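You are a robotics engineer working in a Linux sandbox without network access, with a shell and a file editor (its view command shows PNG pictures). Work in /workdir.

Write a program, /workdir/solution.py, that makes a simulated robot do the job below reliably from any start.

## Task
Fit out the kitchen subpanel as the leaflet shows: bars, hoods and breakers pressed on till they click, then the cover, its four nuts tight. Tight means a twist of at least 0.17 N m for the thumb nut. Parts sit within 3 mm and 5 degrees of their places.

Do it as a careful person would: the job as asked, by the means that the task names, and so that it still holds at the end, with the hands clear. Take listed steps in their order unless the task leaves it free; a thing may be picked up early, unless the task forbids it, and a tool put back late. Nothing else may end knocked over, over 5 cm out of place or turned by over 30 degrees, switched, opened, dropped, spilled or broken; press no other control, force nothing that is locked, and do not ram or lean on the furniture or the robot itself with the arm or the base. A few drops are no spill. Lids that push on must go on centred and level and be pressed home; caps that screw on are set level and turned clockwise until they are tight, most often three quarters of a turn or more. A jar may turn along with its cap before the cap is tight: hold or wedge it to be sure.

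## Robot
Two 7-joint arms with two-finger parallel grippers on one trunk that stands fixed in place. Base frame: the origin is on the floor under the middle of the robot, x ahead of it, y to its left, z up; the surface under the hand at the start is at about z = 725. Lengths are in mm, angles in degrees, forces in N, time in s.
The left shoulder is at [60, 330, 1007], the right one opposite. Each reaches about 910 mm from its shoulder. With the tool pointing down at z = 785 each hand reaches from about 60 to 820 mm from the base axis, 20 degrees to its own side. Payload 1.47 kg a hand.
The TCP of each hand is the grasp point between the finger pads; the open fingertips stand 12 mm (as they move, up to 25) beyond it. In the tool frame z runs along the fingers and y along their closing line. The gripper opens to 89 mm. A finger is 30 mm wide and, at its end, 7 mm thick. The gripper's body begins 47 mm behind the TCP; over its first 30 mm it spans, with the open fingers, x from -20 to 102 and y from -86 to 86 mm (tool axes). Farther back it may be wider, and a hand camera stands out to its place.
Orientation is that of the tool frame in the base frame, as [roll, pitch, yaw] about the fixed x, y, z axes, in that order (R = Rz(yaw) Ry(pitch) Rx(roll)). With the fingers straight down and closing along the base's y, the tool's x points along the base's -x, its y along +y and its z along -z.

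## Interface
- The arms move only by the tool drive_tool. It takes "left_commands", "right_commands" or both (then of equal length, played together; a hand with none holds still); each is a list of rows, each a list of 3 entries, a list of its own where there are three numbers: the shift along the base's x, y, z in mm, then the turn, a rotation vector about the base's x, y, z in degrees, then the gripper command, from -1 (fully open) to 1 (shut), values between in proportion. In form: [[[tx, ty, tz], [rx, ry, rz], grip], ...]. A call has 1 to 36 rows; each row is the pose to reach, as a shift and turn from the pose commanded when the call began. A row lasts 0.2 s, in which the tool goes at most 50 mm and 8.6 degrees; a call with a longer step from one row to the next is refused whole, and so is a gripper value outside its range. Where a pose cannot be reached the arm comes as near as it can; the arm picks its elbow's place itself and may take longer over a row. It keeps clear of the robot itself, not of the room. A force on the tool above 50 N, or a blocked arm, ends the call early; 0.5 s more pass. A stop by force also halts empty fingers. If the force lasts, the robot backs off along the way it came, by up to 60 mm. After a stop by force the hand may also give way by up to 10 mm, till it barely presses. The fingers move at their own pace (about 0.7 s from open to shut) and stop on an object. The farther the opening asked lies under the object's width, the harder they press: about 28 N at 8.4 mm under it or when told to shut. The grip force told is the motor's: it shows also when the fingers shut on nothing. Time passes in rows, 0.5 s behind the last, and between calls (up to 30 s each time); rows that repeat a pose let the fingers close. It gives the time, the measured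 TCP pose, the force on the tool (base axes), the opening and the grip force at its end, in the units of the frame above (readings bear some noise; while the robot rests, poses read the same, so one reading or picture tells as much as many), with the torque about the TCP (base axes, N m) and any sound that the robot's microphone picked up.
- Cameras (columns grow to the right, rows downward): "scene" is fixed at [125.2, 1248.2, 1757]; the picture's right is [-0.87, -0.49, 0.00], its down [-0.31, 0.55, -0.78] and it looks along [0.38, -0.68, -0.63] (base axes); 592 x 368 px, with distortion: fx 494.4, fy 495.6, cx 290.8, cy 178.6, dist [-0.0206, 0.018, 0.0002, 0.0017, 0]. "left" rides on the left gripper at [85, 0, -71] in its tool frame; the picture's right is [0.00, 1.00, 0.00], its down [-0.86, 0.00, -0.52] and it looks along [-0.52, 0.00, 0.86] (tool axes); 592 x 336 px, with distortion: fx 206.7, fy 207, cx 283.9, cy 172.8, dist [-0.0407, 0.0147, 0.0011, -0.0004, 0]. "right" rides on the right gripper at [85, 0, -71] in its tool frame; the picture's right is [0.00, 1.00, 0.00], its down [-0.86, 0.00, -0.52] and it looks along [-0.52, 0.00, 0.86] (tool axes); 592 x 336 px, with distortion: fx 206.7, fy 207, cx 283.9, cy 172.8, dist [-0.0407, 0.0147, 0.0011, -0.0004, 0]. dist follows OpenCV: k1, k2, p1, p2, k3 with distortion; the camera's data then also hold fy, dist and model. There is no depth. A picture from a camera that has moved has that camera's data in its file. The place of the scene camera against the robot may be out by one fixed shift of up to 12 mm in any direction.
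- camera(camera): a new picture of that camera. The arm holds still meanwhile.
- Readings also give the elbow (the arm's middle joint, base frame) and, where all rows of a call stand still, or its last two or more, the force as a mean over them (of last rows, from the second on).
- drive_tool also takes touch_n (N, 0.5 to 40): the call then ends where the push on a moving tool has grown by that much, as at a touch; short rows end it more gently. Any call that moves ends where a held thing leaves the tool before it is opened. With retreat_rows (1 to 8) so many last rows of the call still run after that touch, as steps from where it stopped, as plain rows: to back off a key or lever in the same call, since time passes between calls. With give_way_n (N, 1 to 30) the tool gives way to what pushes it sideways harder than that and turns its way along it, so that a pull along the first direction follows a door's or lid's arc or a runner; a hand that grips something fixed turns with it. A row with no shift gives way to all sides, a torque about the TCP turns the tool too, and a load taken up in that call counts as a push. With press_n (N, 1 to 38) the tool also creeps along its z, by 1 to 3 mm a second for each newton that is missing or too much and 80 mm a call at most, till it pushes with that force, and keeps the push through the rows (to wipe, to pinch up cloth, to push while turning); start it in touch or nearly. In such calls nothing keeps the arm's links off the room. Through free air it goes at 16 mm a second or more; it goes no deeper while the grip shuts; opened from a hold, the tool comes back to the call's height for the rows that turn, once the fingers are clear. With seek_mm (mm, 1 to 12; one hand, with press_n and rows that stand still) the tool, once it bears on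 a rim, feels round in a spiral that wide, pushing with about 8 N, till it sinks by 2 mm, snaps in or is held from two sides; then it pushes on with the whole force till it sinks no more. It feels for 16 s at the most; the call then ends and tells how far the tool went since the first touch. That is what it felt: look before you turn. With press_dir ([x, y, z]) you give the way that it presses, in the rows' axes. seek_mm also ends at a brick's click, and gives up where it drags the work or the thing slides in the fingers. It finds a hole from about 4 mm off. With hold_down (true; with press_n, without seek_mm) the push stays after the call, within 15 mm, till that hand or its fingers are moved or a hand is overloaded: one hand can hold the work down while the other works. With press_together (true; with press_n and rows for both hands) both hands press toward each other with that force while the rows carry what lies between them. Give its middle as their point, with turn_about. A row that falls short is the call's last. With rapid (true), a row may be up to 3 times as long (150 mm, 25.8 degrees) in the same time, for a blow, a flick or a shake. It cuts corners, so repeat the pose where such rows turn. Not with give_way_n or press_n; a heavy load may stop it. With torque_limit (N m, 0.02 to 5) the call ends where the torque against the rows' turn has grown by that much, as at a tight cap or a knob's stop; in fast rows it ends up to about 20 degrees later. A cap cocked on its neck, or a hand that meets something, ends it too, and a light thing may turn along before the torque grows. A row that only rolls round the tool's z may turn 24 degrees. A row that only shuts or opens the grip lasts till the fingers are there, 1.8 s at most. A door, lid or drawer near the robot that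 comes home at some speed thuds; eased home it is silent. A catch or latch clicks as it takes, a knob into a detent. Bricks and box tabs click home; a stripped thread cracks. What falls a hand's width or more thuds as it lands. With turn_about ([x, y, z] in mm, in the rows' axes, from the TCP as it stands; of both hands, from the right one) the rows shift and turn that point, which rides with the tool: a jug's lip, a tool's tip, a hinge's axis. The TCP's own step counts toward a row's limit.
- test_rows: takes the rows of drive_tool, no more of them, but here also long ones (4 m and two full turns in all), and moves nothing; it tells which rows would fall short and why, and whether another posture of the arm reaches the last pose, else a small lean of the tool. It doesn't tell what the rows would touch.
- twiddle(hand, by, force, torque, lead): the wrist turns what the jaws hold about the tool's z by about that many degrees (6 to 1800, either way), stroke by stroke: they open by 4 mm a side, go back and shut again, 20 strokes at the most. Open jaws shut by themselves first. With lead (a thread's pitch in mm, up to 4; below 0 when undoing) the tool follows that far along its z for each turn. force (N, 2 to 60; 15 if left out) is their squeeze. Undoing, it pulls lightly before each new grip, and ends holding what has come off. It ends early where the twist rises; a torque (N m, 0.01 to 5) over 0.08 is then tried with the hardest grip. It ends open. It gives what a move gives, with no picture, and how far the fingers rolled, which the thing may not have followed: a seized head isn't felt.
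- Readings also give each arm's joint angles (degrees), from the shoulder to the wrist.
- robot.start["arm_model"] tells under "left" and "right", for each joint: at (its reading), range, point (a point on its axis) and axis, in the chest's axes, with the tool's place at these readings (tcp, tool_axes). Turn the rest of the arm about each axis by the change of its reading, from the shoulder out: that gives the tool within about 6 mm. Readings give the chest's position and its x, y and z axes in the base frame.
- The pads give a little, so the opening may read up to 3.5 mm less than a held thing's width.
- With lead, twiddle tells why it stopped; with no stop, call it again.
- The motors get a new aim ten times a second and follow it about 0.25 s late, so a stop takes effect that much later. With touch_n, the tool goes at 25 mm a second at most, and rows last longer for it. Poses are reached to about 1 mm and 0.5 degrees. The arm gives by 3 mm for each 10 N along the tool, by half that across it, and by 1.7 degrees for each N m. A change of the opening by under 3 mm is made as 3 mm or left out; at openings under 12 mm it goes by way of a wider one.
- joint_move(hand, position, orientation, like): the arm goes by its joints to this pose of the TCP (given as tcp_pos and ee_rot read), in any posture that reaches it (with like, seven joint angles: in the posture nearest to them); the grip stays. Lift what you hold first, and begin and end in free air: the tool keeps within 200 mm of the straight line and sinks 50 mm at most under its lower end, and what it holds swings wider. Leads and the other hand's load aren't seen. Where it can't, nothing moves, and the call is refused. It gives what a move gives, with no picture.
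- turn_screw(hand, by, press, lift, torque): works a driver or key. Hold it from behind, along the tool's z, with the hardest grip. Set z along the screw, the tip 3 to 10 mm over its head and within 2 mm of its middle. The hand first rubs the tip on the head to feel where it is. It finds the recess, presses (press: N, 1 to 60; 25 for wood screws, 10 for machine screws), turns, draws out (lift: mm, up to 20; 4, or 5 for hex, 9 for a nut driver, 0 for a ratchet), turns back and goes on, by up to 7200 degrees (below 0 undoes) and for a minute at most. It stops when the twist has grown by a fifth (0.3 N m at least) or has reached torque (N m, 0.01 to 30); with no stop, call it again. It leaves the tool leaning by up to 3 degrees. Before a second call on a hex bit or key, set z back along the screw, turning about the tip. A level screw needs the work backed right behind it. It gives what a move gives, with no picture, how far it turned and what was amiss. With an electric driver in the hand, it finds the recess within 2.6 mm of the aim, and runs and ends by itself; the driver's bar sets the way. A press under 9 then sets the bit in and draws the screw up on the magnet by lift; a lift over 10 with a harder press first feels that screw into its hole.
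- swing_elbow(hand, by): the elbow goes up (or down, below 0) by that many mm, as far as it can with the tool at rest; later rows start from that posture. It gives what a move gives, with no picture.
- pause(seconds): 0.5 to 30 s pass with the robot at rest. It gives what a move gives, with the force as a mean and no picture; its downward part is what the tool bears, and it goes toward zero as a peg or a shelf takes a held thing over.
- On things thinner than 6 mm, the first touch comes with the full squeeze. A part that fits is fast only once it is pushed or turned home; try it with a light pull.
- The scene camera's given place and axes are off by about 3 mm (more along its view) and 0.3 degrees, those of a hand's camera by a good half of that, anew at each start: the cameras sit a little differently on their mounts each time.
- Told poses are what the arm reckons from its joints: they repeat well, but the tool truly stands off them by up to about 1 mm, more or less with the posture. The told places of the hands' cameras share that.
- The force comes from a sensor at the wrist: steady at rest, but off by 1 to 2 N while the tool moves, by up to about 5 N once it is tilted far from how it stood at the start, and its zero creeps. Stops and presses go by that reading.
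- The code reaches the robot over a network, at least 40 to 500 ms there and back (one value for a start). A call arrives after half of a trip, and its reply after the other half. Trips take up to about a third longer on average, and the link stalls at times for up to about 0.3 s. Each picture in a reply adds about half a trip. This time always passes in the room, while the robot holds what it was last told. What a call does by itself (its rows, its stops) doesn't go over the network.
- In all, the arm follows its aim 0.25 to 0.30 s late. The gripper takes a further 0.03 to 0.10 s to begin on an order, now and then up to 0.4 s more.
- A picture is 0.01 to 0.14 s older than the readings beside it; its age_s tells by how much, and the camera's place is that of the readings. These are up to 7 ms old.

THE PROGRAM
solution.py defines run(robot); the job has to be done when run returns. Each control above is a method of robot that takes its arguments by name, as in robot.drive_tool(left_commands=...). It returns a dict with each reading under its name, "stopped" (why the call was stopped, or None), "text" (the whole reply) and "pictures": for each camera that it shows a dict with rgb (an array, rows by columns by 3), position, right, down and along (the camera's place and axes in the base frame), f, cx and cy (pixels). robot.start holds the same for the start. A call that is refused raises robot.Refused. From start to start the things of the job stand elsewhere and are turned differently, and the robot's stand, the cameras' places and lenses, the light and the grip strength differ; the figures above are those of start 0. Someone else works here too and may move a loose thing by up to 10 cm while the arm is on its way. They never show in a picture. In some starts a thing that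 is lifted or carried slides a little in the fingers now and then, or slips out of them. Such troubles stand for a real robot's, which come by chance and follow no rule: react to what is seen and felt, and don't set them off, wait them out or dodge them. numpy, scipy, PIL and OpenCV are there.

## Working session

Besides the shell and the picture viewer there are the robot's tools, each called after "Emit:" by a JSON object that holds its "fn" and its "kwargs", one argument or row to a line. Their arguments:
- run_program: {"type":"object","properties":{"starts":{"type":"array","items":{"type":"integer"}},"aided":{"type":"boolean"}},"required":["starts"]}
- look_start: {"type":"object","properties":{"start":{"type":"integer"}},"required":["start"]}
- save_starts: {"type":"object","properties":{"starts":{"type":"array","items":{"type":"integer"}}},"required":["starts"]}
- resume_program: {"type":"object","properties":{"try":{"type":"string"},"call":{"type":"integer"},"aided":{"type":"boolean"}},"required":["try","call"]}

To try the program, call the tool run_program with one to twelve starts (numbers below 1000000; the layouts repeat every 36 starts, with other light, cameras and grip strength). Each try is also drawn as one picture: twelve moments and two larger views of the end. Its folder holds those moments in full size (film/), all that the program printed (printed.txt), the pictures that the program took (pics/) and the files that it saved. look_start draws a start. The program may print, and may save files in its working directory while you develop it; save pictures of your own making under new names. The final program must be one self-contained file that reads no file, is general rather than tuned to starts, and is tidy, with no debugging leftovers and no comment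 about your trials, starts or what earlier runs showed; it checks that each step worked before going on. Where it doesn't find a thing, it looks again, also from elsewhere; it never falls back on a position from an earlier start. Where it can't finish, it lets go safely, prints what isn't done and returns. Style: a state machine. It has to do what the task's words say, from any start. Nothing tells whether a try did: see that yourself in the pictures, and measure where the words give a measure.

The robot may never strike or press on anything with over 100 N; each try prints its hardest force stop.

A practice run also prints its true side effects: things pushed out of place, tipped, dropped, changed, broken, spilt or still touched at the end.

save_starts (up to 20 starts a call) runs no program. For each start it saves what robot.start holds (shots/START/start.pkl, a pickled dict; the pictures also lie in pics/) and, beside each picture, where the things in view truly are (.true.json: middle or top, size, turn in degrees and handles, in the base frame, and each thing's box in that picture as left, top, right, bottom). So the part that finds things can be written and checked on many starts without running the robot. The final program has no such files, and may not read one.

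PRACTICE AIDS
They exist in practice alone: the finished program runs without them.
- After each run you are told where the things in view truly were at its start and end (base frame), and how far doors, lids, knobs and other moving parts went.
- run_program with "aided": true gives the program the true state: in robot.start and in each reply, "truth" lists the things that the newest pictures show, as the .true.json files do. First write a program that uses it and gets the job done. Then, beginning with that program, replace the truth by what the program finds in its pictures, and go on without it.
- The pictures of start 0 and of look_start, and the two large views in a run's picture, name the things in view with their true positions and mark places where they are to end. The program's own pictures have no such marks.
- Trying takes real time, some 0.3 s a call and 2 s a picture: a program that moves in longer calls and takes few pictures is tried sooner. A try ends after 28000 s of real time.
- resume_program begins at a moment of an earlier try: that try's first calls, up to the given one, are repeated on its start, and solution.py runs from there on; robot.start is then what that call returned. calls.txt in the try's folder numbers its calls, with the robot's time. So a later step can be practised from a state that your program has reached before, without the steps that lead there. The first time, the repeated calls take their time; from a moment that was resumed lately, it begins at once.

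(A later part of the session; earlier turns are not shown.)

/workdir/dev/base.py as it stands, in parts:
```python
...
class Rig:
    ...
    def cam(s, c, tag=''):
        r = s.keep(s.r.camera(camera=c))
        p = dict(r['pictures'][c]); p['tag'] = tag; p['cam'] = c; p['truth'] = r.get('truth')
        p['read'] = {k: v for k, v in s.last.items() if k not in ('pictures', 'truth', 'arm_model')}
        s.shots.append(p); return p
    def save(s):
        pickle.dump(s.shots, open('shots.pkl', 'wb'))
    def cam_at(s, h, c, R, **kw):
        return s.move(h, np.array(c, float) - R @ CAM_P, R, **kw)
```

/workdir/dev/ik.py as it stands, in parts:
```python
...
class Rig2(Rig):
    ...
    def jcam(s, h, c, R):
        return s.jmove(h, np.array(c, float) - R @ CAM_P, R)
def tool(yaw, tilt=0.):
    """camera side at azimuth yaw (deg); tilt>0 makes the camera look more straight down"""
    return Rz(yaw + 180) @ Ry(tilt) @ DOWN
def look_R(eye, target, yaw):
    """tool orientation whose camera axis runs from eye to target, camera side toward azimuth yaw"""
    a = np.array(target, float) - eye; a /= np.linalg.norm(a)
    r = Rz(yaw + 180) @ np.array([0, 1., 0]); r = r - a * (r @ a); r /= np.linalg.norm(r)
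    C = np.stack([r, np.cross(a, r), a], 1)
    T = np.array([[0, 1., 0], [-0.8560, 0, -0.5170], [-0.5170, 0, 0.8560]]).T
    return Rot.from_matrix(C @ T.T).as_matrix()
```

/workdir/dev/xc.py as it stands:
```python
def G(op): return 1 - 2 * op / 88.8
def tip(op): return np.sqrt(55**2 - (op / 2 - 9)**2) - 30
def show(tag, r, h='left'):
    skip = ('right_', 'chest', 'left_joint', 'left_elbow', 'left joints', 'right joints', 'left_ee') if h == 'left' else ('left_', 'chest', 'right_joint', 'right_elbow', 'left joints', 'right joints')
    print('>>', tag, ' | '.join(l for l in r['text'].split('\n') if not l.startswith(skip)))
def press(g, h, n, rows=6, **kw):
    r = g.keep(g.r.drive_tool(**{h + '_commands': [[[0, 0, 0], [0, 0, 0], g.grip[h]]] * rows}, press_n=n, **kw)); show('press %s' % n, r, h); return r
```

View /workdir/v/t.png

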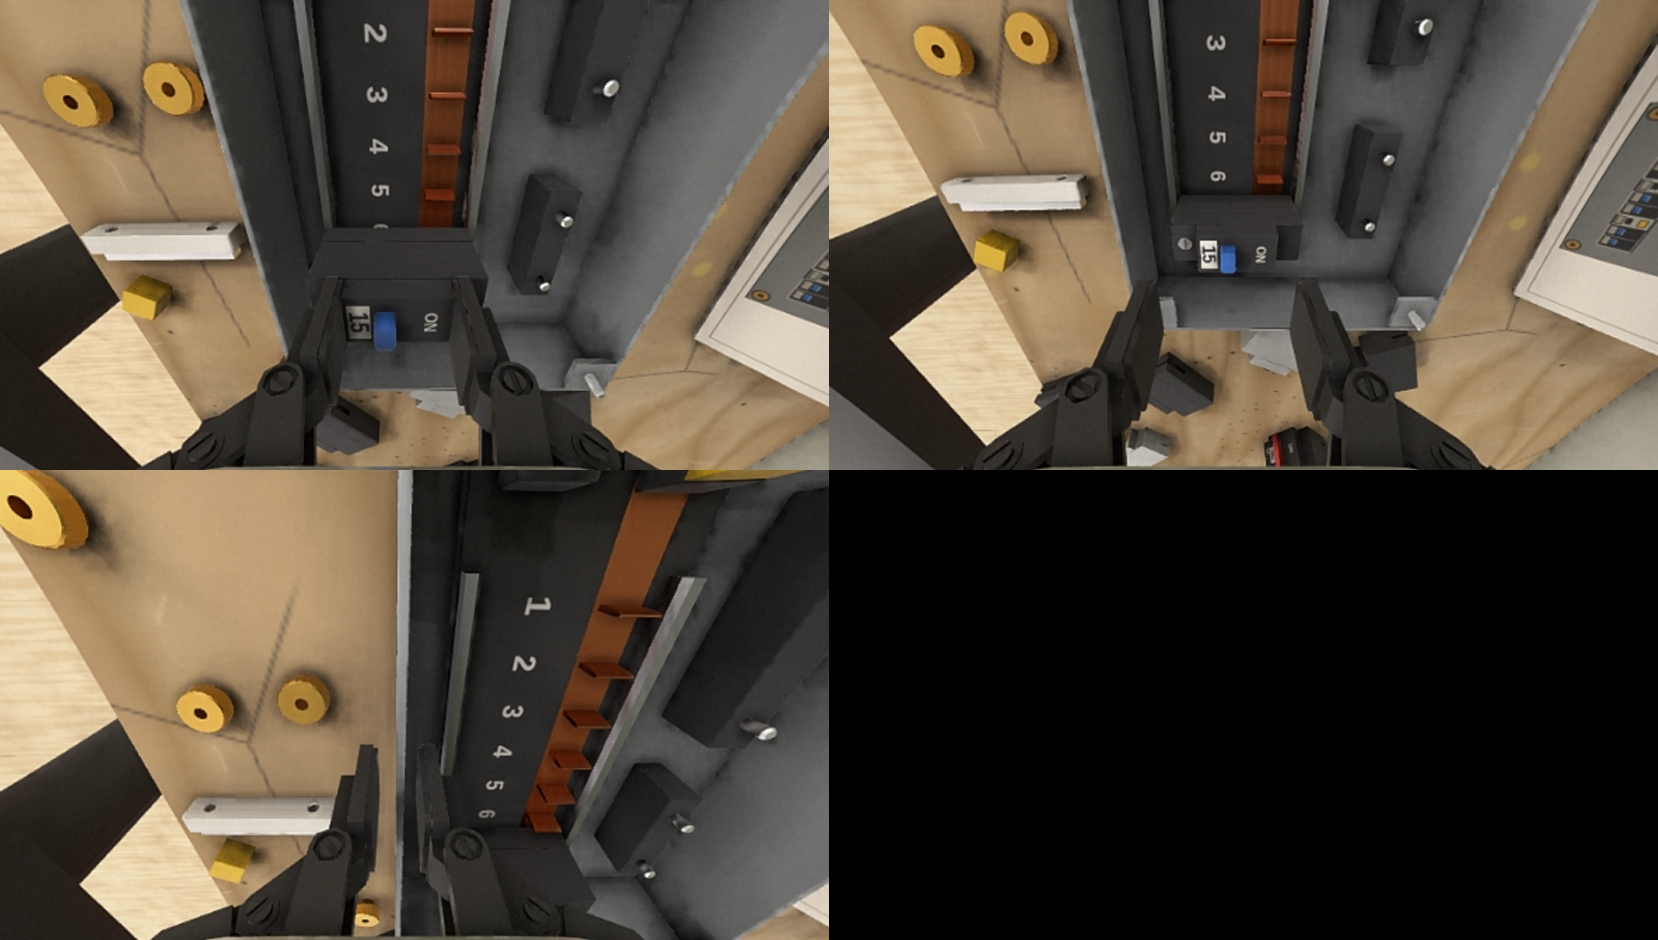

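```bash
cd /workdir; cat > dev/x4.py <<'EOF'
def run(robot):
    t0 = time.time(); c0 = time.process_time()
    g = Rig2(robot); Z = 1050.
    R = tool(0, 31)
    g.jcam('left', [450, 660, Z], R); g.jcam('right', [450, -330, Z], R)
    for h, seq in (('right', [(450, -330), (700, -330), (700, -80), (450, -80)]), ('left', [(450, 660), (700, 660), (700, 420), (700, 170), (450, 170), (450, 420)])):
        for k, (x, y) in enumerate(seq):
            if k: g.cam_at(h, [x, y, Z], R, hold=1)
            g.cam(h, 'survey')
        if h == 'right': g.cam_at(h, [400, -450, Z], R)
    e = [t for t in robot.start['truth'] if 'enclosure' in t['name']][0]['middle'] if 'truth' in robot.start else [700, 200, 0]
    eye = np.array([e[0] + 20, e[1], 1000.])
    g.jcam('left', eye, look_R(eye, [e[0] + 220, e[1], 840], 0)); g.cam('left', 'leaflet')
    g.cam('scene', 'scene')
    g.save(); print('.' * 1500); print(t0, time.time() - t0, time.process_time() - c0)
    import os; print(os.getpid(), os.cpu_count(), os.getcwd(), os.uname()[1])
EOF
cat dev/base.py dev/ik.py dev/xc.py dev/x4.py > solution.py; cat shots/3/pics/000_scene.true.json | head -c 1500; hostname
```

```text
{"time_s": 0.0, "things": [{"name": "subpanel enclosure", "centre": [692.0, 153.0, 764.0], "size": [320.0, 210.0, 78.0], "yaw": 89.0, "tilt": 0, "foot_top_z": [725.0, 802.0], "box": [218, 125, 337, 235]}, {"name": "panel cover", "centre": [599.0, 554.0, 739.0], "size": [320.0, 210.0, 28.0], "yaw": 71.0, "tilt": 0, "foot_top_z": [725.0, 753.0], "box": [114, 227, 233, 321]}, {"name": "neutral bar", "centre": [494.0, 122.0, 734.0], "size": [100.0, 18.0, 22.0], "yaw": 3.0, "tilt": 90, "foot_top_z": [725.0, 743.0], "box": [312, 217, 319, 231]}, {"name": "ground bar", "centre": [477.0, 64.0, 734.0], "size": [72.0, 18.0, 22.0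], "yaw": -28.0, "tilt": 90, "foot_top_z": [725.0, 743.0], "box": [340, 218, 350, 233]}, {"name": "lug hood", "centre": [729.0, -89.0, 734.0], "size": [23.0, 23.0, 19.0], "yaw": -134.0, "tilt": 0, "foot_top_z": [725.0, 744.0], "box": [340, 135, 349, 144]}, {"name": "lug hood", "centre": [539.0, 328.0, 734.0], "size": [23.0, 23.0, 19.0], "yaw": -148.0, "tilt": 0, "foot_top_z": [725.0, 744.0], "box": [248, 246, 259, 258]}, {"name": "double breaker", "centre": [718.0, -187.0, 750.0], "size": [50.0, 76.0, 67.0], "yaw": -55.0, "tilt": 90, "foot_top_z": [725.0, 775.0], "box": [356, 112, 385, 130]}, {"name": "ground fault breaker", "centre": [537.0, -376.0, 737.0], "size": [25.0, 76.0, 67.0], "yaw": 65.0, "tilt": 90, "foot_top_z": [725.0, 750.0], "box": [443, 135, 470, 163]}, {"name": "single breaker", "centre": [460.0, -138.0, 737.0], "size": [25.0, 76.0, 67.0], "yaw"bash: hostname: command not found
```

```bash
cd /workdir; sed -i "s/\[0\]\['middle'\]/[0]['centre']/" dev/x4.py; sed -i "s/e = \[t for t in robot.start\['truth'\] if 'enclosure' in t\['name'\]\]\[0\]\['centre'\] if 'truth' in robot.start else \[700, 200, 0\]/e = ([t['centre'] for s in g.shots for t in (s['truth'] or []) if 'enclosure' in t['name']] + [[700, 200, 0]])[0]/" dev/x4.py; cat dev/base.py dev/ik.py dev/xc.py dev/x4.py > solution.py; tail -8 solution.py; python3 -c "
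import pickle
S=pickle.load(open('runs/006_start32/shots.pkl','rb')); print(S[0]['truth'][:2] if S[0]['truth'] else None)"; uname -n
```

```text
            g.cam(h, 'survey')
        if h == 'right': g.cam_at(h, [400, -450, Z], R)
    e = ([t['centre'] for s in g.shots for t in (s['truth'] or []) if 'enclosure' in t['name']] + [[700, 200, 0]])[0]
    eye = np.array([e[0] + 20, e[1], 1000.])
    g.jcam('left', eye, look_R(eye, [e[0] + 220, e[1], 840], 0)); g.cam('left', 'leaflet')
    g.cam('scene', 'scene')
    g.save(); print('.' * 1500); print(t0, time.time() - t0, time.process_time() - c0)
    import os; print(os.getpid(), os.cpu_count(), os.getcwd(), os.uname()[1])
[{'name': 'subpanel enclosure', 'centre': [655.0, 310.0, 764.0], 'size': [320.0, 210.0, 78.0], 'yaw': -90.0, 'tilt': 0, 'foot_top_z': [725.0, 802.0]}, {'name': 'panel cover', 'centre': [616.0, 672.0, 739.0], 'size': [320.0, 210.0, 28.0], 'yaw': -151.0, 'tilt': 0, 'foot_top_z': [725.0, 753.0]}]
vm
```

Emit:
{"fn": "run_program", "kwargs": {
  "starts": [0,1,2,3,4,5,6,7,8,9,10,11],
  "aided": true
}}

```text
start 0: the program ran to its end; ended at 32 s after 24 calls; force stops 0; side effects: none; picture: runs/010_start0/film.png
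truly, at the start (base frame, mm): subpanel enclosure middle [675.0, 187.0, 764.0], turned -96.0 degrees; panel cover middle [687.0, 593.0, 739.0], turned 83.0 degrees; neutral bar middle [486.0, 90.0, 734.0], turned -106.0 degrees; ground bar middle [504.0, 284.0, 736.0], turned -89.0 degrees; lug hood middle [490.0, 489.0, 734.0], turned -96.0 degrees; lug hood middle [580.0, -51.0, 734.0], turned -47.0 degrees; double breaker middle [464.0, -88.0, 750.0], turned -1.0 degrees; ground fault breaker middle [599.0, -120.0, 737.0], turned -56.0 degrees; single breaker middle [583.0, -315.0, 737.0], turned -45.0 degrees; single breaker middle [506.0, -208.0, 737.0], turned 123.0 degrees; ground fault breaker middle [856.0, -110.0, 737.0], turned -131.0 degrees; single breaker middle [744.0, -118.0, 737.0], turned 51.0 degrees; single breaker middle [706.0, -306.0, 737.0], turned -112.0 degrees; thumb nut middle [471.0, 369.0, 733.0], turned 62.0 degrees; thumb nut middle [519.0, 203.0, 733.0], turned -52.0 degrees; thumb nut middle [451.0, 240.0, 733.0], turned 57.0 degrees
truly, at the end (base frame, mm): subpanel enclosure middle [675.0, 187.0, 764.0], turned -96.0 degrees; panel cover middle [687.0, 593.0, 739.0], turned 83.0 degrees; neutral bar middle [486.0, 90.0, 734.0], turned -106.0 degrees; ground bar middle [504.0, 284.0, 736.0], turned -89.0 degrees; lug hood middle [490.0, 489.0, 734.0], turned -96.0 degrees; lug hood middle [580.0, -51.0, 734.0], turned -47.0 degrees; double breaker middle [464.0, -88.0, 750.0], turned -1.0 degrees; ground fault breaker middle [599.0, -120.0, 737.0], turned -56.0 degrees; single breaker middle [583.0, -315.0, 737.0], turned -45.0 degrees; single breaker middle [506.0, -208.0, 737.0], turned 123.0 degrees; ground fault breaker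 middle [856.0, -110.0, 737.0], turned -131.0 degrees; single breaker middle [744.0, -118.0, 737.0], turned 51.0 degrees; single breaker middle [706.0, -306.0, 737.0], turned -112.0 degrees; thumb nut middle [471.0, 369.0, 733.0], turned 62.0 degrees; thumb nut middle [519.0, 203.0, 733.0], turned -52.0 degrees; thumb nut middle [451.0, 240.0, 733.0], turned 57.0 degrees
-57.3, -37.5, 169.6, -30.2, 34.9, -6.6]
move left [663.7 660.  945.4] err [-0.4  0.   0.1] 0.1 None F [0.5, -0.7, -0.7] open 88.8 [] q [110.3, -35.6, -133.9, 94.9, -14.0, 32.7, -25.3]
move left [663.7 420.  945.4] err [0.1 0.5 0.8] 0.2 None F [0.7, -0.6, -0.8] open 88.8 [] q [123.7, -17.1, -131.8, 118.6, -17.8, 20.2, 2.4]
move left [663.7 170.  945.4] err [ 0.2 -0.9 -0.8] 0.3 None F [0.7, -0.5, -0.4] open 88.8 [] q [154.2, -20.2, -135.0, 112.2, -46.8, 29.7, 50.2]
move left [413.7 170.  945.4] err [-0.1  1.1  0.4] 0.2 None F [0.6, -0.5, -0.9] open 88.8 [] q [168.9, 40.7, -135.1, 159.7, 26.6, 25.8, 11.4]
move left [413.7 420.  945.4] err [0.1 0.2 0.1] 0.2 None F [0.3, -0.5, -0.9] open 88.8 [] q [136.9, 41.8, -151.9, 162.4, 51.7, 35.0, -54.6]
jmove left [754.3 187.  906.4] err [ 0.3 -0.3 -0.3] 0.3 None asked [ 52.  62. -44. 110.  20. -51.  30.] got [68.9, 94.7, -82.9, 113.0, 1.3, -44.3, 90.9] 32.2
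............................................................................................................................................................................................................................................................................................................................................................................................................................................................................................................................................................................................................................................................................................................................................................................................................................................................................................................................................................................................................................................................................................................................................................................................................................................................................................................................................................................................................................................................................................................................................................
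1798523351.8024018 49.3033812046051 0.15123660099999997
2003 2 /workdir/runs/010_start0 vm

start 1: the program ran to its end; ended at 37 s after 24 calls; force stops 0; side effects: none; picture: runs/010_start1/film.png
truly, at the start (base frame, mm): subpanel enclosure middle [667.0, 324.0, 764.0], turned -93.0 degrees; panel cover middle [640.0, 658.0, 739.0], turned -8.0 degrees; neutral bar middle [505.0, -7.0, 734.0], turned -96.0 degrees; ground bar middle [458.0, 472.0, 734.0], turned 76.0 degrees; lug hood middle [459.0, 122.0, 734.0], turned -66.0 degrees; lug hood middle [576.0, 85.0, 734.0], turned 153.0 degrees; double breaker middle [825.0, -126.0, 750.0], turned -64.0 degrees; ground fault breaker middle [592.0, -17.0, 737.0], turned 136.0 degrees; single breaker middle [458.0, 255.0, 737.0], turned -69.0 degrees; single breaker middle [473.0, -113.0, 737.0], turned -4.0 degrees; ground fault breaker middle [760.0, 92.0, 737.0], turned -111.0 degrees; single breaker middle [773.0, -9.0, 737.0], turned 175.0 degrees; single breaker middle [590.0, -186.0, 737.0], turned -97.0 degrees; thumb nut middle [426.0, 334.0, 733.0], turned -132.0 degrees; thumb nut middle [472.0, 386.0, 733.0], turned -11.0 degrees; thumb nut middle [441.0, 52.0, 733.0], turned -177.0 degrees
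truly, at the end (base frame, mm): subpanel enclosure middle [667.0, 324.0, 764.0], turned -93.0 degrees; panel cover middle [640.0, 658.0, 739.0], turned -8.0 degrees; neutral bar middle [505.0, -7.0, 734.0], turned -96.0 degrees; ground bar middle [458.0, 472.0, 734.0], turned 76.0 degrees; double breaker middle [825.0, -126.0, 750.0], turned -64.0 degrees; ground fault breaker middle [592.0, -17.0, 737.0], turned 136.0 degrees; single breaker middle [458.0, 255.0, 737.0], turned -69.0 degrees; single breaker middle [473.0, -113.0, 737.0], turned -4.0 degrees; ground fault breaker middle [760.0, 92.0, 737.0], turned -111.0 degrees; single breaker middle [773.0, -9.0, 737.0], turned 175.0 degrees; single breaker middle [590.0, -186.0, 737.0], turned -97.0 degrees; thumb nut middle [426.0, 334.0, 733.0], turned -132.0 degrees; thumb nut middle [472.0, 386.0, 733.0], turned -11.0 degrees; leaflet middle [968.0, 393.0, 858.0], turned -96.0 degrees
.7, -29.5, 34.7, -7.0]
move left [663.7 660.  945.4] err [ 0.5  0.1 -0.1] 0.3 None F [-0.2, 0.1, 0.0] open 88.7 [] q [110.7, -35.5, -134.2, 95.0, -14.1, 32.5, -25.1]
move left [663.7 420.  945.4] err [-0.5 -0.9  0.2] 0.1 None F [-0.3, -0.2, -0.3] open 88.7 [] q [126.1, -16.1, -134.3, 119.2, -15.5, 19.4, 0.7]
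move left [663.7 170.  945.4] err [0.1 0.9 0. ] 0.2 None F [-0.2, -0.3, 0.0] open 88.7 [] q [153.2, -20.3, -134.2, 112.2, -46.3, 29.7, 49.4]
move left [413.7 170.  945.4] err [ 0.1  0.2 -0.2] 0.1 None F [-0.2, -0.2, -0.2] open 88.7 [] q [169.6, 40.2, -135.7, 159.8, 25.2, 25.4, 12.4]
move left [413.7 420.  945.4] err [-0.  -0.2  0.1] 0.3 None F [-0.3, -0.3, -0.1] open 88.7 [] q [138.1, 41.7, -152.7, 162.7, 50.6, 34.2, -53.4]
jmove left [746.3 324.  906.4] err [ 0.4  0.  -0.2] 0.1 None asked [ 144.  -62. -131.  114.   -0.  -65.  -42.] got [143.1, -63.2, -129.0, 114.1, -0.4, -64.5, -44.3] 36.0
............................................................................................................................................................................................................................................................................................................................................................................................................................................................................................................................................................................................................................................................................................................................................................................................................................................................................................................................................................................................................................................................................................................................................................................................................................................................................................................................................................................................................................................................................................................................................................
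1798523352.994714 52.49800658226013 0.14806444400000002
2019 2 /workdir/runs/010_start1 vm

start 2: the program ran to its end; ended at 36 s after 24 calls; force stops 0; side effects: none; picture: runs/010_start2/film.png
truly, at the start (base frame, mm): subpanel enclosure middle [707.0, 153.0, 764.0], turned 92.0 degrees; panel cover middle [623.0, 562.0, 739.0], turned 2.0 degrees; neutral bar middle [512.0, 102.0, 734.0], turned 24.0 degrees; ground bar middle [586.0, 388.0, 734.0], turned -114.0 degrees; lug hood middle [488.0, 306.0, 734.0], turned 54.0 degrees; lug hood middle [515.0, 206.0, 734.0], turned 73.0 degrees; double breaker middle [747.0, -298.0, 750.0], turned -71.0 degrees; ground fault breaker middle [530.0, -27.0, 737.0], turned -146.0 degrees; single breaker middle [436.0, -56.0, 737.0], turned -157.0 degrees; single breaker middle [796.0, -130.0, 737.0], turned 26.0 degrees; ground fault breaker middle [631.0, -257.0, 737.0], turned 164.0 degrees; single breaker middle [491.0, -200.0, 737.0], turned 172.0 degrees; single breaker middle [660.0, -136.0, 737.0], turned -81.0 degrees; thumb nut middle [552.0, 258.0, 733.0], turned -27.0 degrees; thumb nut middle [431.0, 205.0, 733.0], turned -67.0 degrees; thumb nut middle [635.0, -47.0, 733.0], turned -140.0 degrees
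truly, at the end (base frame, mm): subpanel enclosure middle [707.0, 153.0, 764.0], turned 92.0 degrees; panel cover middle [623.0, 562.0, 739.0], turned 2.0 degrees; neutral bar middle [512.0, 102.0, 734.0], turned 24.0 degrees; ground bar middle [586.0, 388.0, 734.0], turned -114.0 degrees; lug hood middle [488.0, 306.0, 734.0], turned 54.0 degrees; lug hood middle [515.0, 206.0, 734.0], turned 73.0 degrees; double breaker middle [747.0, -298.0, 750.0], turned -71.0 degrees; ground fault breaker middle [530.0, -27.0, 737.0], turned -146.0 degrees; single breaker middle [436.0, -56.0, 737.0], turned -157.0 degrees; single breaker middle [796.0, -130.0, 737.0], turned 26.0 degrees; ground fault breaker middle [631.0, -257.0, 737.0], turned 164.0 degrees; single breaker middle [491.0, -200.0, 737.0], turned 172.0 degrees; single breaker middle [660.0, -136.0, 737.0], turned -81.0 degrees; thumb nut middle [552.0, 258.0, 733.0], turned -27.0 degrees; thumb nut middle [431.0, 205.0, 733.0], turned -67.0 degrees; thumb nut middle [635.0, -47.0, 733.0], turned -140.0 degrees
-48.2, 167.6, -47.9, 42.7, 6.1]
move left [663.7 660.  945.4] err [-0.5  0.3 -0.1] 0.3 None F [-0.2, 0.4, -0.5] open 88.9 [] q [112.5, -34.2, -136.9, 95.5, -10.6, 31.6, -27.3]
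move left [663.7 420.  945.4] err [-0.3  0.4  0.6] 0.3 None F [0.0, 0.1, -0.6] open 88.9 [] q [128.1, -15.6, -136.3, 118.9, -13.5, 19.8, -0.6]
move left [663.7 170.  945.4] err [ 0.3 -0.8  0.3] 0.5 None F [-0.4, 0.3, -0.5] open 88.9 [] q [154.2, -19.9, -135.3, 112.4, -46.3, 29.0, 50.0]
move left [413.7 170.  945.4] err [ 0.2  0.  -0.4] 0.3 None F [-0.1, 0.4, -0.6] open 88.9 [] q [168.9, 40.3, -135.1, 159.5, 26.1, 25.9, 11.6]
move left [413.7 420.  945.4] err [ 0.5  0.8 -0.2] 0.2 None F [-0.3, 0.1, -0.4] open 88.9 [] q [137.4, 41.6, -152.3, 162.4, 51.0, 34.6, -54.4]
jmove left [786.3 153.  906.4] err [ 0.1 -0.5 -0.3] 0.2 None asked [ 45.  62. -33.  98.  27. -47.  15.] got [61.0, 77.7, -63.3, 101.6, 16.6, -39.7, 53.9] 35.2
............................................................................................................................................................................................................................................................................................................................................................................................................................................................................................................................................................................................................................................................................................................................................................................................................................................................................................................................................................................................................................................................................................................................................................................................................................................................................................................................................................................................................................................................................................................................................................
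1798523388.8242755 52.12919998168945 0.15109612700000002
2031 2 /workdir/runs/010_start2 vm

start 3: the program ran to its end; ended at 34 s after 24 calls; force stops 0; side effects: none; picture: runs/010_start3/film.png
truly, at the start (base frame, mm): subpanel enclosure middle [692.0, 153.0, 764.0], turned 89.0 degrees; panel cover middle [599.0, 554.0, 739.0], turned 71.0 degrees; neutral bar middle [494.0, 122.0, 734.0], turned 3.0 degrees; ground bar middle [477.0, 64.0, 734.0], turned -28.0 degrees; lug hood middle [729.0, -89.0, 734.0], turned -134.0 degrees; lug hood middle [539.0, 328.0, 734.0], turned -148.0 degrees; double breaker middle [718.0, -187.0, 750.0], turned -55.0 degrees; ground fault breaker middle [537.0, -376.0, 737.0], turned 65.0 degrees; single breaker middle [460.0, -138.0, 737.0], turned 151.0 degrees; single breaker middle [588.0, -214.0, 737.0], turned 65.0 degrees; ground fault breaker middle [603.0, -150.0, 737.0], turned -88.0 degrees; single breaker middle [462.0, -257.0, 737.0], turned -174.0 degrees; single breaker middle [771.0, -356.0, 737.0], turned 39.0 degrees; thumb nut middle [432.0, 196.0, 733.0], turned 82.0 degrees; thumb nut middle [410.0, 245.0, 733.0], turned -148.0 degrees; thumb nut middle [412.0, -37.0, 733.0], turned -74.0 degrees
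truly, at the end (base frame, mm): subpanel enclosure middle [692.0, 153.0, 764.0], turned 89.0 degrees; panel cover middle [599.0, 554.0, 739.0], turned 71.0 degrees; lug hood middle [729.0, -89.0, 734.0], turned -134.0 degrees; lug hood middle [539.0, 328.0, 734.0], turned -148.0 degrees; double breaker middle [718.0, -187.0, 750.0], turned -55.0 degrees; ground fault breaker middle [537.0, -376.0, 737.0], turned 65.0 degrees; single breaker middle [460.0, -138.0, 737.0], turned 151.0 degrees; single breaker middle [588.0, -214.0, 737.0], turned 65.0 degrees; ground fault breaker middle [603.0, -150.0, 737.0], turned -88.0 degrees; single breaker middle [462.0, -257.0, 737.0], turned -174.0 degrees; single breaker middle [771.0, -356.0, 737.0], turned 39.0 degrees; thumb nut middle [432.0, 196.0, 733.0], turned 82.0 degrees; thumb nut middle [410.0, 245.0, 733.0], turned -148.0 degrees; thumb nut middle [412.0, -37.0, 733.0], turned -74.0 degrees; leaflet middle [952.0, 169.0, 858.0], turned -82.0 degrees
.8 [] q [13.2, -64.8, -47.5, 167.9, -47.7, 42.3, 5.9]
move left [663.7 660.  945.4] err [ 1.  -0.2 -0.7] 0.1 None F [0.7, 0.2, -0.1] open 88.8 [] q [8.1, 39.7, -54.2, 90.4, 65.3, 52.5, -69.2]
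move left [663.7 420.  945.4] err [-1.3  0.9  0.1] 0.1 None F [0.6, 0.1, 0.0] open 88.8 [] q [51.0, 25.2, -64.8, 115.3, 54.7, 31.5, -47.7]
move left [663.7 170.  945.4] err [ 0.5 -1.   0.6] 0.1 None F [0.3, -0.2, 0.6] open 88.8 [] q [79.8, 36.2, -70.3, 111.8, 47.6, 30.6, -13.9]
move left [413.7 170.  945.4] err [0.1 0.7 0.2] 0.1 None F [0.5, 0.2, 0.0] open 88.8 [] q [153.6, 53.9, -120.4, 156.7, 53.1, 36.9, -7.5]
move left [413.7 420.  945.4] err [-0.6  0.2 -0.1] 0.2 None F [0.6, 0.3, 0.1] open 88.8 [] q [138.7, 41.7, -153.2, 162.9, 50.4, 33.8, -53.7]
jmove left [771.3 153.  906.4] err [-0.5 -0.8  0.2] 0.3 None asked [ 50.  62. -39. 102.  27. -48.  21.] got [62.5, 75.1, -60.9, 105.2, 19.3, -41.6, 49.8] 33.5
............................................................................................................................................................................................................................................................................................................................................................................................................................................................................................................................................................................................................................................................................................................................................................................................................................................................................................................................................................................................................................................................................................................................................................................................................................................................................................................................................................................................................................................................................................................................................................
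1798523352.861812 44.83419418334961 0.15869324199999996
2015 2 /workdir/runs/010_start3 vm

start 4: the program ran to its end; ended at 35 s after 24 calls; force stops 0; side effects: none; picture: runs/010_start4/film.png
truly, at the start (base frame, mm): subpanel enclosure middle [697.0, 105.0, 764.0], turned -87.0 degrees; panel cover middle [629.0, 505.0, 739.0], turned 41.0 degrees; neutral bar middle [506.0, 26.0, 736.0], turned -109.0 degrees; ground bar middle [531.0, 265.0, 734.0], turned -151.0 degrees; lug hood middle [425.0, 108.0, 734.0], turned 150.0 degrees; lug hood middle [511.0, -84.0, 734.0], turned -19.0 degrees; double breaker middle [790.0, -386.0, 750.0], turned 135.0 degrees; ground fault breaker middle [452.0, -284.0, 737.0], turned 103.0 degrees; single breaker middle [591.0, -116.0, 737.0], turned -56.0 degrees; single breaker middle [592.0, -247.0, 737.0], turned 167.0 degrees; ground fault breaker middle [750.0, -142.0, 737.0], turned 63.0 degrees; single breaker middle [571.0, -173.0, 737.0], turned 132.0 degrees; single breaker middle [874.0, -268.0, 737.0], turned 109.0 degrees; thumb nut middle [424.0, 289.0, 733.0], turned -112.0 degrees; thumb nut middle [419.0, 195.0, 733.0], turned -68.0 degrees; thumb nut middle [453.0, -88.0, 733.0], turned 131.0 degrees
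truly, at the end (base frame, mm): subpanel enclosure middle [697.0, 105.0, 764.0], turned -87.0 degrees; panel cover middle [629.0, 505.0, 739.0], turned 41.0 degrees; neutral bar middle [506.0, 26.0, 736.0], turned -109.0 degrees; ground bar middle [531.0, 265.0, 734.0], turned -151.0 degrees; lug hood middle [425.0, 108.0, 734.0], turned 150.0 degrees; lug hood middle [511.0, -84.0, 734.0], turned -19.0 degrees; double breaker middle [790.0, -386.0, 750.0], turned 135.0 degrees; ground fault breaker middle [452.0, -284.0, 737.0], turned 103.0 degrees; single breaker middle [591.0, -116.0, 737.0], turned -56.0 degrees; single breaker middle [592.0, -247.0, 737.0], turned 167.0 degrees; ground fault breaker middle [750.0, -142.0, 737.0], turned 63.0 degrees; single breaker middle [571.0, -173.0, 737.0], turned 132.0 degrees; single breaker middle [874.0, -268.0, 737.0], turned 109.0 degrees; thumb nut middle [424.0, 289.0, 733.0], turned -112.0 degrees; thumb nut middle [419.0, 195.0, 733.0], turned -68.0 degrees; thumb nut middle [453.0, -88.0, 733.0], turned 131.0 degrees
.9, -67.3, -50.0, 167.3, -50.8, 44.8, 7.9]
move left [663.7 660.  945.4] err [ 0.5  0.2 -0.3] 0.1 None F [-0.5, -0.5, -0.2] open 88.8 [] q [8.0, 39.4, -53.9, 90.6, 65.0, 52.1, -69.0]
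move left [663.7 420.  945.4] err [-0.5 -0.6  0. ] 0.1 None F [-0.4, -0.6, 0.0] open 88.8 [] q [51.4, 25.5, -65.0, 115.4, 55.0, 31.3, -47.6]
move left [663.7 170.  945.4] err [-0.5  0.3  0.2] 0.1 None F [-0.4, -0.7, 0.0] open 88.8 [] q [80.2, 36.1, -70.5, 112.2, 47.5, 30.2, -13.8]
move left [413.7 170.  945.4] err [-0.   0.5  0.4] 0.1 None F [-0.3, -0.7, -0.2] open 88.8 [] q [153.5, 54.1, -120.3, 156.7, 53.1, 36.9, -7.3]
move left [413.7 420.  945.4] err [0.1 0.  0.2] 0.3 None F [-0.2, -0.8, 0.0] open 88.8 [] q [138.9, 41.2, -153.6, 162.6, 49.5, 33.9, -53.3]
jmove left [776.3 105.  906.4] err [ 0.4  0.7 -0.3] 0.1 None asked [ 48.  62. -30.  94.  37. -45.   6.] got [71.6, 93.9, -83.2, 102.6, 0.6, -31.3, 91.0] 34.8
............................................................................................................................................................................................................................................................................................................................................................................................................................................................................................................................................................................................................................................................................................................................................................................................................................................................................................................................................................................................................................................................................................................................................................................................................................................................................................................................................................................................................................................................................................................................................................
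1798523389.0251954 49.390846729278564 0.15059109999999998
2035 2 /workdir/runs/010_start4 vm

start 5: the program ran to its end; ended at 35 s after 24 calls; force stops 0; side effects: none; picture: runs/010_start5/film.png
truly, at the start (base frame, mm): subpanel enclosure middle [678.0, 221.0, 764.0], turned -84.0 degrees; panel cover middle [675.0, 621.0, 739.0], turned 144.0 degrees; neutral bar middle [433.0, -89.0, 734.0], turned -55.0 degrees; ground bar middle [437.0, 306.0, 734.0], turned 3.0 degrees; lug hood middle [430.0, 145.0, 734.0], turned 57.0 degrees; lug hood middle [526.0, 41.0, 734.0], turned -97.0 degrees; double breaker middle [473.0, -222.0, 750.0], turned 58.0 degrees; ground fault breaker middle [625.0, -295.0, 737.0], turned -60.0 degrees; single breaker middle [601.0, -100.0, 737.0], turned 149.0 degrees; single breaker middle [730.0, -139.0, 737.0], turned 152.0 degrees; ground fault breaker middle [847.0, -106.0, 737.0], turned -27.0 degrees; single breaker middle [682.0, 3.0, 737.0], turned -57.0 degrees; single breaker middle [551.0, -238.0, 737.0], turned -142.0 degrees; thumb nut middle [508.0, 214.0, 733.0], turned 151.0 degrees; thumb nut middle [495.0, 384.0, 733.0], turned 4.0 degrees; thumb nut middle [436.0, 50.0, 733.0], turned -179.0 degrees
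truly, at the end (base frame, mm): subpanel enclosure middle [678.0, 221.0, 764.0], turned -84.0 degrees; panel cover middle [675.0, 621.0, 739.0], turned 144.0 degrees; neutral bar middle [433.0, -89.0, 734.0], turned -55.0 degrees; ground bar middle [437.0, 306.0, 734.0], turned 3.0 degrees; lug hood middle [430.0, 145.0, 734.0], turned 57.0 degrees; lug hood middle [526.0, 41.0, 734.0], turned -97.0 degrees; double breaker middle [473.0, -222.0, 750.0], turned 58.0 degrees; ground fault breaker middle [625.0, -295.0, 737.0], turned -60.0 degrees; single breaker middle [601.0, -100.0, 737.0], turned 149.0 degrees; single breaker middle [730.0, -139.0, 737.0], turned 152.0 degrees; ground fault breaker middle [847.0, -106.0, 737.0], turned -27.0 degrees; single breaker middle [682.0, 3.0, 737.0], turned -57.0 degrees; single breaker middle [551.0, -238.0, 737.0], turned -142.0 degrees; thumb nut middle [508.0, 214.0, 733.0], turned 151.0 degrees; thumb nut middle [495.0, 384.0, 733.0], turned 4.0 degrees; thumb nut middle [436.0, 50.0, 733.0], turned -179.0 degrees
48.6, 167.7, -47.7, 42.9, 5.3]
move left [663.7 660.  945.4] err [-0.2  0.   0.1] 0.4 None F [-0.4, -0.1, -0.5] open 88.8 [] q [112.6, -34.2, -136.9, 95.3, -10.8, 32.0, -27.1]
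move left [663.7 420.  945.4] err [0.1 0.2 0.2] 0.3 None F [-0.3, -0.2, -0.4] open 88.8 [] q [128.3, -15.7, -136.6, 119.0, -13.6, 19.4, -0.9]
move left [663.7 170.  945.4] err [ 0.1 -0.5  0.3] 0.3 None F [-0.1, -0.1, -0.6] open 88.8 [] q [154.5, -19.9, -135.5, 112.1, -45.6, 29.7, 49.0]
move left [413.7 170.  945.4] err [ 0.1  0.7 -0.4] 0.4 None F [0.0, -0.3, -0.3] open 88.8 [] q [169.0, 40.4, -135.3, 159.7, 26.2, 25.7, 11.9]
move left [413.7 420.  945.4] err [-0.4  0.  -0.4] 0.2 None F [-0.1, -0.5, -0.5] open 88.8 [] q [137.6, 41.9, -152.4, 162.8, 51.6, 34.5, -54.5]
jmove left [757.3 221.  906.4] err [-0.4 -0.2 -0.5] 0.2 None asked [ 48.  61. -45. 111.  15. -54.  33.] got [64.3, 92.2, -80.5, 113.3, 2.8, -49.1, 86.0] 34.4
............................................................................................................................................................................................................................................................................................................................................................................................................................................................................................................................................................................................................................................................................................................................................................................................................................................................................................................................................................................................................................................................................................................................................................................................................................................................................................................................................................................................................................................................................................................................................................
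1798523351.6039584 51.37824010848999 0.14980902999999995
1999 2 /workdir/runs/010_start5 vm

start 6: the program ran to its end; ended at 30 s after 24 calls; force stops 0; side effects: none; picture: runs/010_start6/film.png
truly, at the start (base frame, mm): subpanel enclosure middle [687.0, 165.0, 764.0], turned -84.0 degrees; panel cover middle [627.0, 550.0, 739.0], turned -126.0 degrees; neutral bar middle [530.0, 12.0, 734.0], turned 102.0 degrees; ground bar middle [444.0, 234.0, 734.0], turned 157.0 degrees; lug hood middle [479.0, 325.0, 734.0], turned -86.0 degrees; lug hood middle [548.0, -104.0, 734.0], turned 24.0 degrees; double breaker middle [448.0, -202.0, 750.0], turned 30.0 degrees; ground fault breaker middle [682.0, -67.0, 737.0], turned -159.0 degrees; single breaker middle [545.0, -311.0, 737.0], turned -105.0 degrees; single breaker middle [678.0, -282.0, 737.0], turned 65.0 degrees; ground fault breaker middle [852.0, -216.0, 737.0], turned -61.0 degrees; single breaker middle [805.0, -70.0, 737.0], turned 14.0 degrees; single breaker middle [547.0, -192.0, 737.0], turned -153.0 degrees; thumb nut middle [531.0, 297.0, 733.0], turned 18.0 degrees; thumb nut middle [511.0, 134.0, 733.0], turned 79.0 degrees; thumb nut middle [455.0, -51.0, 733.0], turned 97.0 degrees
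truly, at the end (base frame, mm): subpanel enclosure middle [687.0, 165.0, 764.0], turned -84.0 degrees; panel cover middle [627.0, 550.0, 739.0], turned -126.0 degrees; neutral bar middle [530.0, 12.0, 734.0], turned 102.0 degrees; ground bar middle [444.0, 234.0, 734.0], turned 157.0 degrees; lug hood middle [479.0, 325.0, 734.0], turned -86.0 degrees; lug hood middle [548.0, -104.0, 734.0], turned 24.0 degrees; double breaker middle [448.0, -202.0, 750.0], turned 30.0 degrees; ground fault breaker middle [682.0, -67.0, 737.0], turned -159.0 degrees; single breaker middle [545.0, -311.0, 737.0], turned -105.0 degrees; single breaker middle [678.0, -282.0, 737.0], turned 65.0 degrees; ground fault breaker middle [852.0, -216.0, 737.0], turned -61.0 degrees; single breaker middle [805.0, -70.0, 737.0], turned 14.0 degrees; single breaker middle [547.0, -192.0, 737.0], turned -153.0 degrees; thumb nut middle [531.0, 297.0, 733.0], turned 18.0 degrees; thumb nut middle [511.0, 134.0, 733.0], turned 79.0 degrees; thumb nut middle [455.0, -51.0, 733.0], turned 97.0 degrees
 52.0, -156.5, 167.2, 51.3, 45.2, -63.3]
move left [663.7 660.  945.4] err [ 0.2 -0.5  0.1] 0.1 None F [1.0, 0.5, 1.5] open 88.8 [] q [112.4, -34.4, -136.7, 95.2, -10.4, 32.0, -27.7]
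move left [663.7 420.  945.4] err [-0.6  0.6  0.2] 0.1 None F [1.0, 0.8, 1.5] open 88.8 [] q [127.9, -15.5, -136.3, 119.3, -13.1, 19.1, -1.2]
move left [663.7 170.  945.4] err [-0.1  0.2 -1. ] 0.1 None F [0.9, 0.4, 1.6] open 88.8 [] q [154.7, -19.9, -135.8, 112.3, -45.8, 29.4, 49.5]
move left [413.7 170.  945.4] err [ 0.7 -0.4  0.7] 0.2 None F [1.1, 0.4, 1.5] open 88.8 [] q [169.0, 40.3, -135.3, 159.3, 25.8, 26.1, 12.0]
move left [413.7 420.  945.4] err [-0.7  0.6  0.1] 0.2 None F [0.8, 0.3, 1.7] open 88.8 [] q [137.7, 41.9, -152.5, 162.8, 51.0, 34.4, -54.3]
jmove left [766.3 165.  906.4] err [-0.1 -0.5  0.6] 0.3 None asked [ 50.  62. -41. 105.  24. -49.  24.] got [60.3, 71.7, -57.5, 106.9, 19.2, -44.6, 45.6] 30.3
............................................................................................................................................................................................................................................................................................................................................................................................................................................................................................................................................................................................................................................................................................................................................................................................................................................................................................................................................................................................................................................................................................................................................................................................................................................................................................................................................................................................................................................................................................................................................................
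1798523421.7500892 47.89977741241455 0.14505123199999997
2111 2 /workdir/runs/010_start6 vm

start 7: the program ran to its end; ended at 36 s after 24 calls; force stops 0; side effects: none; picture: runs/010_start7/film.png
truly, at the start (base frame, mm): subpanel enclosure middle [663.0, 324.0, 764.0], turned -84.0 degrees; panel cover middle [594.0, 646.0, 739.0], turned 1.0 degrees; neutral bar middle [463.0, 88.0, 734.0], turned -91.0 degrees; ground bar middle [438.0, 343.0, 734.0], turned 94.0 degrees; lug hood middle [473.0, 438.0, 734.0], turned 58.0 degrees; lug hood middle [422.0, -9.0, 734.0], turned -91.0 degrees; double breaker middle [478.0, -208.0, 750.0], turned -53.0 degrees; ground fault breaker middle [574.0, 42.0, 737.0], turned -51.0 degrees; single breaker middle [675.0, -91.0, 737.0], turned 126.0 degrees; single breaker middle [846.0, 33.0, 737.0], turned -128.0 degrees; ground fault breaker middle [737.0, 108.0, 737.0], turned 137.0 degrees; single breaker middle [460.0, -101.0, 737.0], turned 172.0 degrees; single breaker middle [574.0, -37.0, 737.0], turned -174.0 degrees; thumb nut middle [500.0, 381.0, 733.0], turned -44.0 degrees; thumb nut middle [442.0, 273.0, 733.0], turned 140.0 degrees; thumb nut middle [510.0, 176.0, 733.0], turned -176.0 degrees
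truly, at the end (base frame, mm): subpanel enclosure middle [663.0, 324.0, 764.0], turned -84.0 degrees; panel cover middle [594.0, 646.0, 739.0], turned 1.0 degrees; neutral bar middle [463.0, 88.0, 734.0], turned -91.0 degrees; ground bar middle [438.0, 343.0, 734.0], turned 94.0 degrees; lug hood middle [473.0, 438.0, 734.0], turned 58.0 degrees; lug hood middle [422.0, -9.0, 734.0], turned -91.0 degrees; double breaker middle [478.0, -208.0, 750.0], turned -53.0 degrees; ground fault breaker middle [574.0, 42.0, 737.0], turned -51.0 degrees; single breaker middle [675.0, -91.0, 737.0], turned 126.0 degrees; single breaker middle [846.0, 33.0, 737.0], turned -128.0 degrees; ground fault breaker middle [737.0, 108.0, 737.0], turned 137.0 degrees; single breaker middle [460.0, -101.0, 737.0], turned 172.0 degrees; single breaker middle [574.0, -37.0, 737.0], turned -174.0 degrees; thumb nut middle [500.0, 381.0, 733.0], turned -44.0 degrees; thumb nut middle [442.0, 273.0, 733.0], turned 140.0 degrees; thumb nut middle [510.0, 176.0, 733.0], turned -176.0 degrees
] q [0.6, -56.1, -35.1, 170.1, -27.0, 33.5, -8.8]
move left [663.7 660.  945.4] err [ 0.5 -0.3 -0.7] 0.1 None F [1.1, -0.9, 0.5] open 88.8 [] q [-78.6, 43.5, 59.3, 93.9, -32.4, 35.9, -14.3]
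move left [663.7 420.  945.4] err [-0.5  0.4  0.2] 0.2 None F [1.1, -0.5, 0.6] open 88.8 [] q [-67.4, 22.5, 60.1, 117.8, -32.9, 22.5, 12.9]
move left [663.7 170.  945.4] err [ 0.1 -0.1 -0.1] 0.1 None F [0.9, -0.7, 0.1] open 88.8 [] q [-29.8, 21.7, 49.7, 111.8, -49.3, 31.1, 51.5]
move left [413.7 170.  945.4] err [-0.1  0.7  0.3] 0.3 None F [1.0, -0.8, 0.5] open 88.8 [] q [-5.6, -37.9, 38.5, 160.3, 17.0, 24.2, 18.2]
move left [413.7 420.  945.4] err [-0.5  0.4 -0.3] 0.1 None F [0.8, -0.6, 0.3] open 88.8 [] q [-11.9, -38.7, -5.2, 166.0, 13.6, 23.4, -27.9]
jmove left [742.3 324.  906.4] err [-0.1 -0.1  0.1] 0.3 None asked [ -5.  48.   8. 115.   1. -65.  -6.] got [37.2, 60.9, -48.0, 115.5, 2.1, -64.3, 40.2] 35.1
............................................................................................................................................................................................................................................................................................................................................................................................................................................................................................................................................................................................................................................................................................................................................................................................................................................................................................................................................................................................................................................................................................................................................................................................................................................................................................................................................................................................................................................................................................................................................................
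1798523422.4159567 50.1383101940155 0.13637922599999996
2119 2 /workdir/runs/010_start7 vm

start 8: the program ran to its end; ended at 33 s after 24 calls; force stops 0; side effects: none; picture: runs/010_start8/film.png
truly, at the start (base frame, mm): subpanel enclosure middle [681.0, 192.0, 764.0], turned -89.0 degrees; panel cover middle [662.0, 613.0, 739.0], turned 180.0 degrees; neutral bar middle [506.0, 52.0, 734.0], turned 93.0 degrees; ground bar middle [455.0, 295.0, 734.0], turned 23.0 degrees; lug hood middle [514.0, 355.0, 734.0], turned -91.0 degrees; lug hood middle [434.0, 498.0, 734.0], turned 27.0 degrees; double breaker middle [636.0, -295.0, 750.0], turned -143.0 degrees; ground fault breaker middle [623.0, -54.0, 737.0], turned 156.0 degrees; single breaker middle [505.0, 199.0, 737.0], turned 40.0 degrees; single breaker middle [785.0, -80.0, 737.0], turned 121.0 degrees; ground fault breaker middle [690.0, -182.0, 737.0], turned -18.0 degrees; single breaker middle [481.0, -182.0, 737.0], turned -2.0 degrees; single breaker middle [460.0, -56.0, 737.0], turned 114.0 degrees; thumb nut middle [507.0, 412.0, 733.0], turned 81.0 degrees; thumb nut middle [531.0, 279.0, 733.0], turned 65.0 degrees; thumb nut middle [429.0, 26.0, 733.0], turned -137.0 degrees
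truly, at the end (base frame, mm): subpanel enclosure middle [681.0, 192.0, 764.0], turned -89.0 degrees; panel cover middle [662.0, 613.0, 739.0], turned 180.0 degrees; neutral bar middle [506.0, 52.0, 734.0], turned 93.0 degrees; ground bar middle [455.0, 295.0, 734.0], turned 23.0 degrees; lug hood middle [514.0, 355.0, 734.0], turned -91.0 degrees; lug hood middle [434.0, 498.0, 734.0], turned 27.0 degrees; double breaker middle [636.0, -295.0, 750.0], turned -143.0 degrees; ground fault breaker middle [623.0, -54.0, 737.0], turned 156.0 degrees; single breaker middle [505.0, 199.0, 737.0], turned 40.0 degrees; single breaker middle [785.0, -80.0, 737.0], turned 121.0 degrees; ground fault breaker middle [690.0, -182.0, 737.0], turned -18.0 degrees; single breaker middle [481.0, -182.0, 737.0], turned -2.0 degrees; single breaker middle [460.0, -56.0, 737.0], turned 114.0 degrees; thumb nut middle [507.0, 412.0, 733.0], turned 81.0 degrees; thumb nut middle [531.0, 279.0, 733.0], turned 65.0 degrees; thumb nut middle [429.0, 26.0, 733.0], turned -137.0 degrees
3.4, -64.8, -48.0, 167.8, -47.8, 42.3, 5.9]
move left [663.7 660.  945.4] err [ 0.4 -0.1 -0.1] 0.2 None F [0.2, 0.2, -1.1] open 88.9 [] q [111.3, -35.2, -135.2, 95.0, -12.2, 32.3, -26.6]
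move left [663.7 420.  945.4] err [-0.9  0.1  0.4] 0.0 None F [0.3, 0.3, -1.3] open 88.9 [] q [124.8, -16.4, -133.0, 119.1, -16.3, 19.5, 1.2]
move left [663.7 170.  945.4] err [ 0.9 -0.5 -0.1] 0.2 None F [0.4, -0.1, -1.2] open 88.9 [] q [153.2, -20.6, -134.0, 111.9, -46.8, 30.0, 49.9]
move left [413.7 170.  945.4] err [-0.5  0.9 -0.4] 0.1 None F [0.4, 0.1, -1.3] open 88.9 [] q [169.5, 40.5, -135.6, 159.9, 25.7, 25.5, 12.1]
move left [413.7 420.  945.4] err [-0.   0.5  0.2] 0.1 None F [0.3, 0.1, -1.2] open 88.9 [] q [137.9, 41.7, -152.8, 162.6, 50.8, 34.4, -54.1]
jmove left [760.3 192.  906.4] err [-0.3  0.4 -0.4] 0.1 None asked [ 50.  62. -44. 109.  19. -51.  30.] got [67.2, 94.2, -82.8, 111.8, 1.0, -45.0, 90.5] 32.2
............................................................................................................................................................................................................................................................................................................................................................................................................................................................................................................................................................................................................................................................................................................................................................................................................................................................................................................................................................................................................................................................................................................................................................................................................................................................................................................................................................................................................................................................................................................................................................
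1798523389.5093062 47.751808166503906 0.161147484
2048 2 /workdir/runs/010_start8 vm

start 9: the program ran to its end; ended at 34 s after 24 calls; force stops 0; side effects: none; picture: runs/010_start9/film.png
truly, at the start (base frame, mm): subpanel enclosure middle [717.0, 114.0, 764.0], turned -87.0 degrees; panel cover middle [643.0, 484.0, 739.0], turned -46.0 degrees; neutral bar middle [564.0, 9.0, 734.0], turned -105.0 degrees; ground bar middle [566.0, 238.0, 736.0], turned -80.0 degrees; lug hood middle [557.0, -131.0, 734.0], turned -17.0 degrees; lug hood middle [499.0, 87.0, 734.0], turned -176.0 degrees; double breaker middle [850.0, -259.0, 750.0], turned 63.0 degrees; ground fault breaker middle [668.0, -287.0, 737.0], turned -134.0 degrees; single breaker middle [488.0, -110.0, 737.0], turned -153.0 degrees; single breaker middle [528.0, -225.0, 737.0], turned -84.0 degrees; ground fault breaker middle [803.0, -118.0, 737.0], turned 66.0 degrees; single breaker middle [697.0, -126.0, 737.0], turned -153.0 degrees; single breaker middle [555.0, -349.0, 737.0], turned -41.0 degrees; thumb nut middle [479.0, 225.0, 733.0], turned -116.0 degrees; thumb nut middle [506.0, 174.0, 733.0], turned -156.0 degrees; thumb nut middle [490.0, -2.0, 733.0], turned -35.0 degrees
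truly, at the end (base frame, mm): subpanel enclosure middle [717.0, 114.0, 764.0], turned -87.0 degrees; panel cover middle [643.0, 484.0, 739.0], turned -46.0 degrees; neutral bar middle [564.0, 9.0, 734.0], turned -105.0 degrees; ground bar middle [566.0, 238.0, 736.0], turned -80.0 degrees; lug hood middle [557.0, -131.0, 734.0], turned -17.0 degrees; lug hood middle [499.0, 87.0, 734.0], turned -176.0 degrees; double breaker middle [850.0, -259.0, 750.0], turned 63.0 degrees; ground fault breaker middle [668.0, -287.0, 737.0], turned -134.0 degrees; single breaker middle [488.0, -110.0, 737.0], turned -153.0 degrees; single breaker middle [528.0, -225.0, 737.0], turned -84.0 degrees; ground fault breaker middle [803.0, -118.0, 737.0], turned 66.0 degrees; single breaker middle [697.0, -126.0, 737.0], turned -153.0 degrees; single breaker middle [555.0, -349.0, 737.0], turned -41.0 degrees; thumb nut middle [479.0, 225.0, 733.0], turned -116.0 degrees; thumb nut middle [506.0, 174.0, 733.0], turned -156.0 degrees; thumb nut middle [490.0, -2.0, 733.0], turned -35.0 degrees
[23.8, -76.0, -55.1, 165.9, -60.9, 54.1, 14.9]
move left [663.7 660.  945.4] err [ 0.3 -0.3 -0.2] 0.2 None F [0.2, 0.1, -0.1] open 88.7 [] q [112.2, -34.5, -136.4, 95.4, -10.7, 31.8, -27.3]
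move left [663.7 420.  945.4] err [-0.1 -0.1  0.2] 0.2 None F [0.1, 0.0, 0.0] open 88.7 [] q [127.8, -15.7, -136.1, 119.3, -13.7, 19.0, -0.5]
move left [663.7 170.  945.4] err [-1.   0.2 -0.1] 0.2 None F [0.2, 0.1, 0.2] open 88.7 [] q [154.5, -19.7, -135.5, 112.4, -45.3, 29.6, 48.8]
move left [413.7 170.  945.4] err [ 0.6  0.7 -0.4] 0.2 None F [0.0, 0.1, 0.3] open 88.7 [] q [168.8, 40.3, -135.0, 159.5, 26.0, 25.8, 11.7]
move left [413.7 420.  945.4] err [-0.   0.4  1. ] 0.2 None F [0.2, -0.1, 0.0] open 88.7 [] q [137.6, 41.9, -152.6, 162.5, 50.7, 34.7, -53.8]
jmove left [796.3 114.  906.4] err [-0.2  0.  -0.3] 0.3 None asked [ 43.  63. -27.  89.  36. -45.   3.] got [59.0, 74.4, -54.5, 93.8, 29.1, -35.6, 35.1] 33.2
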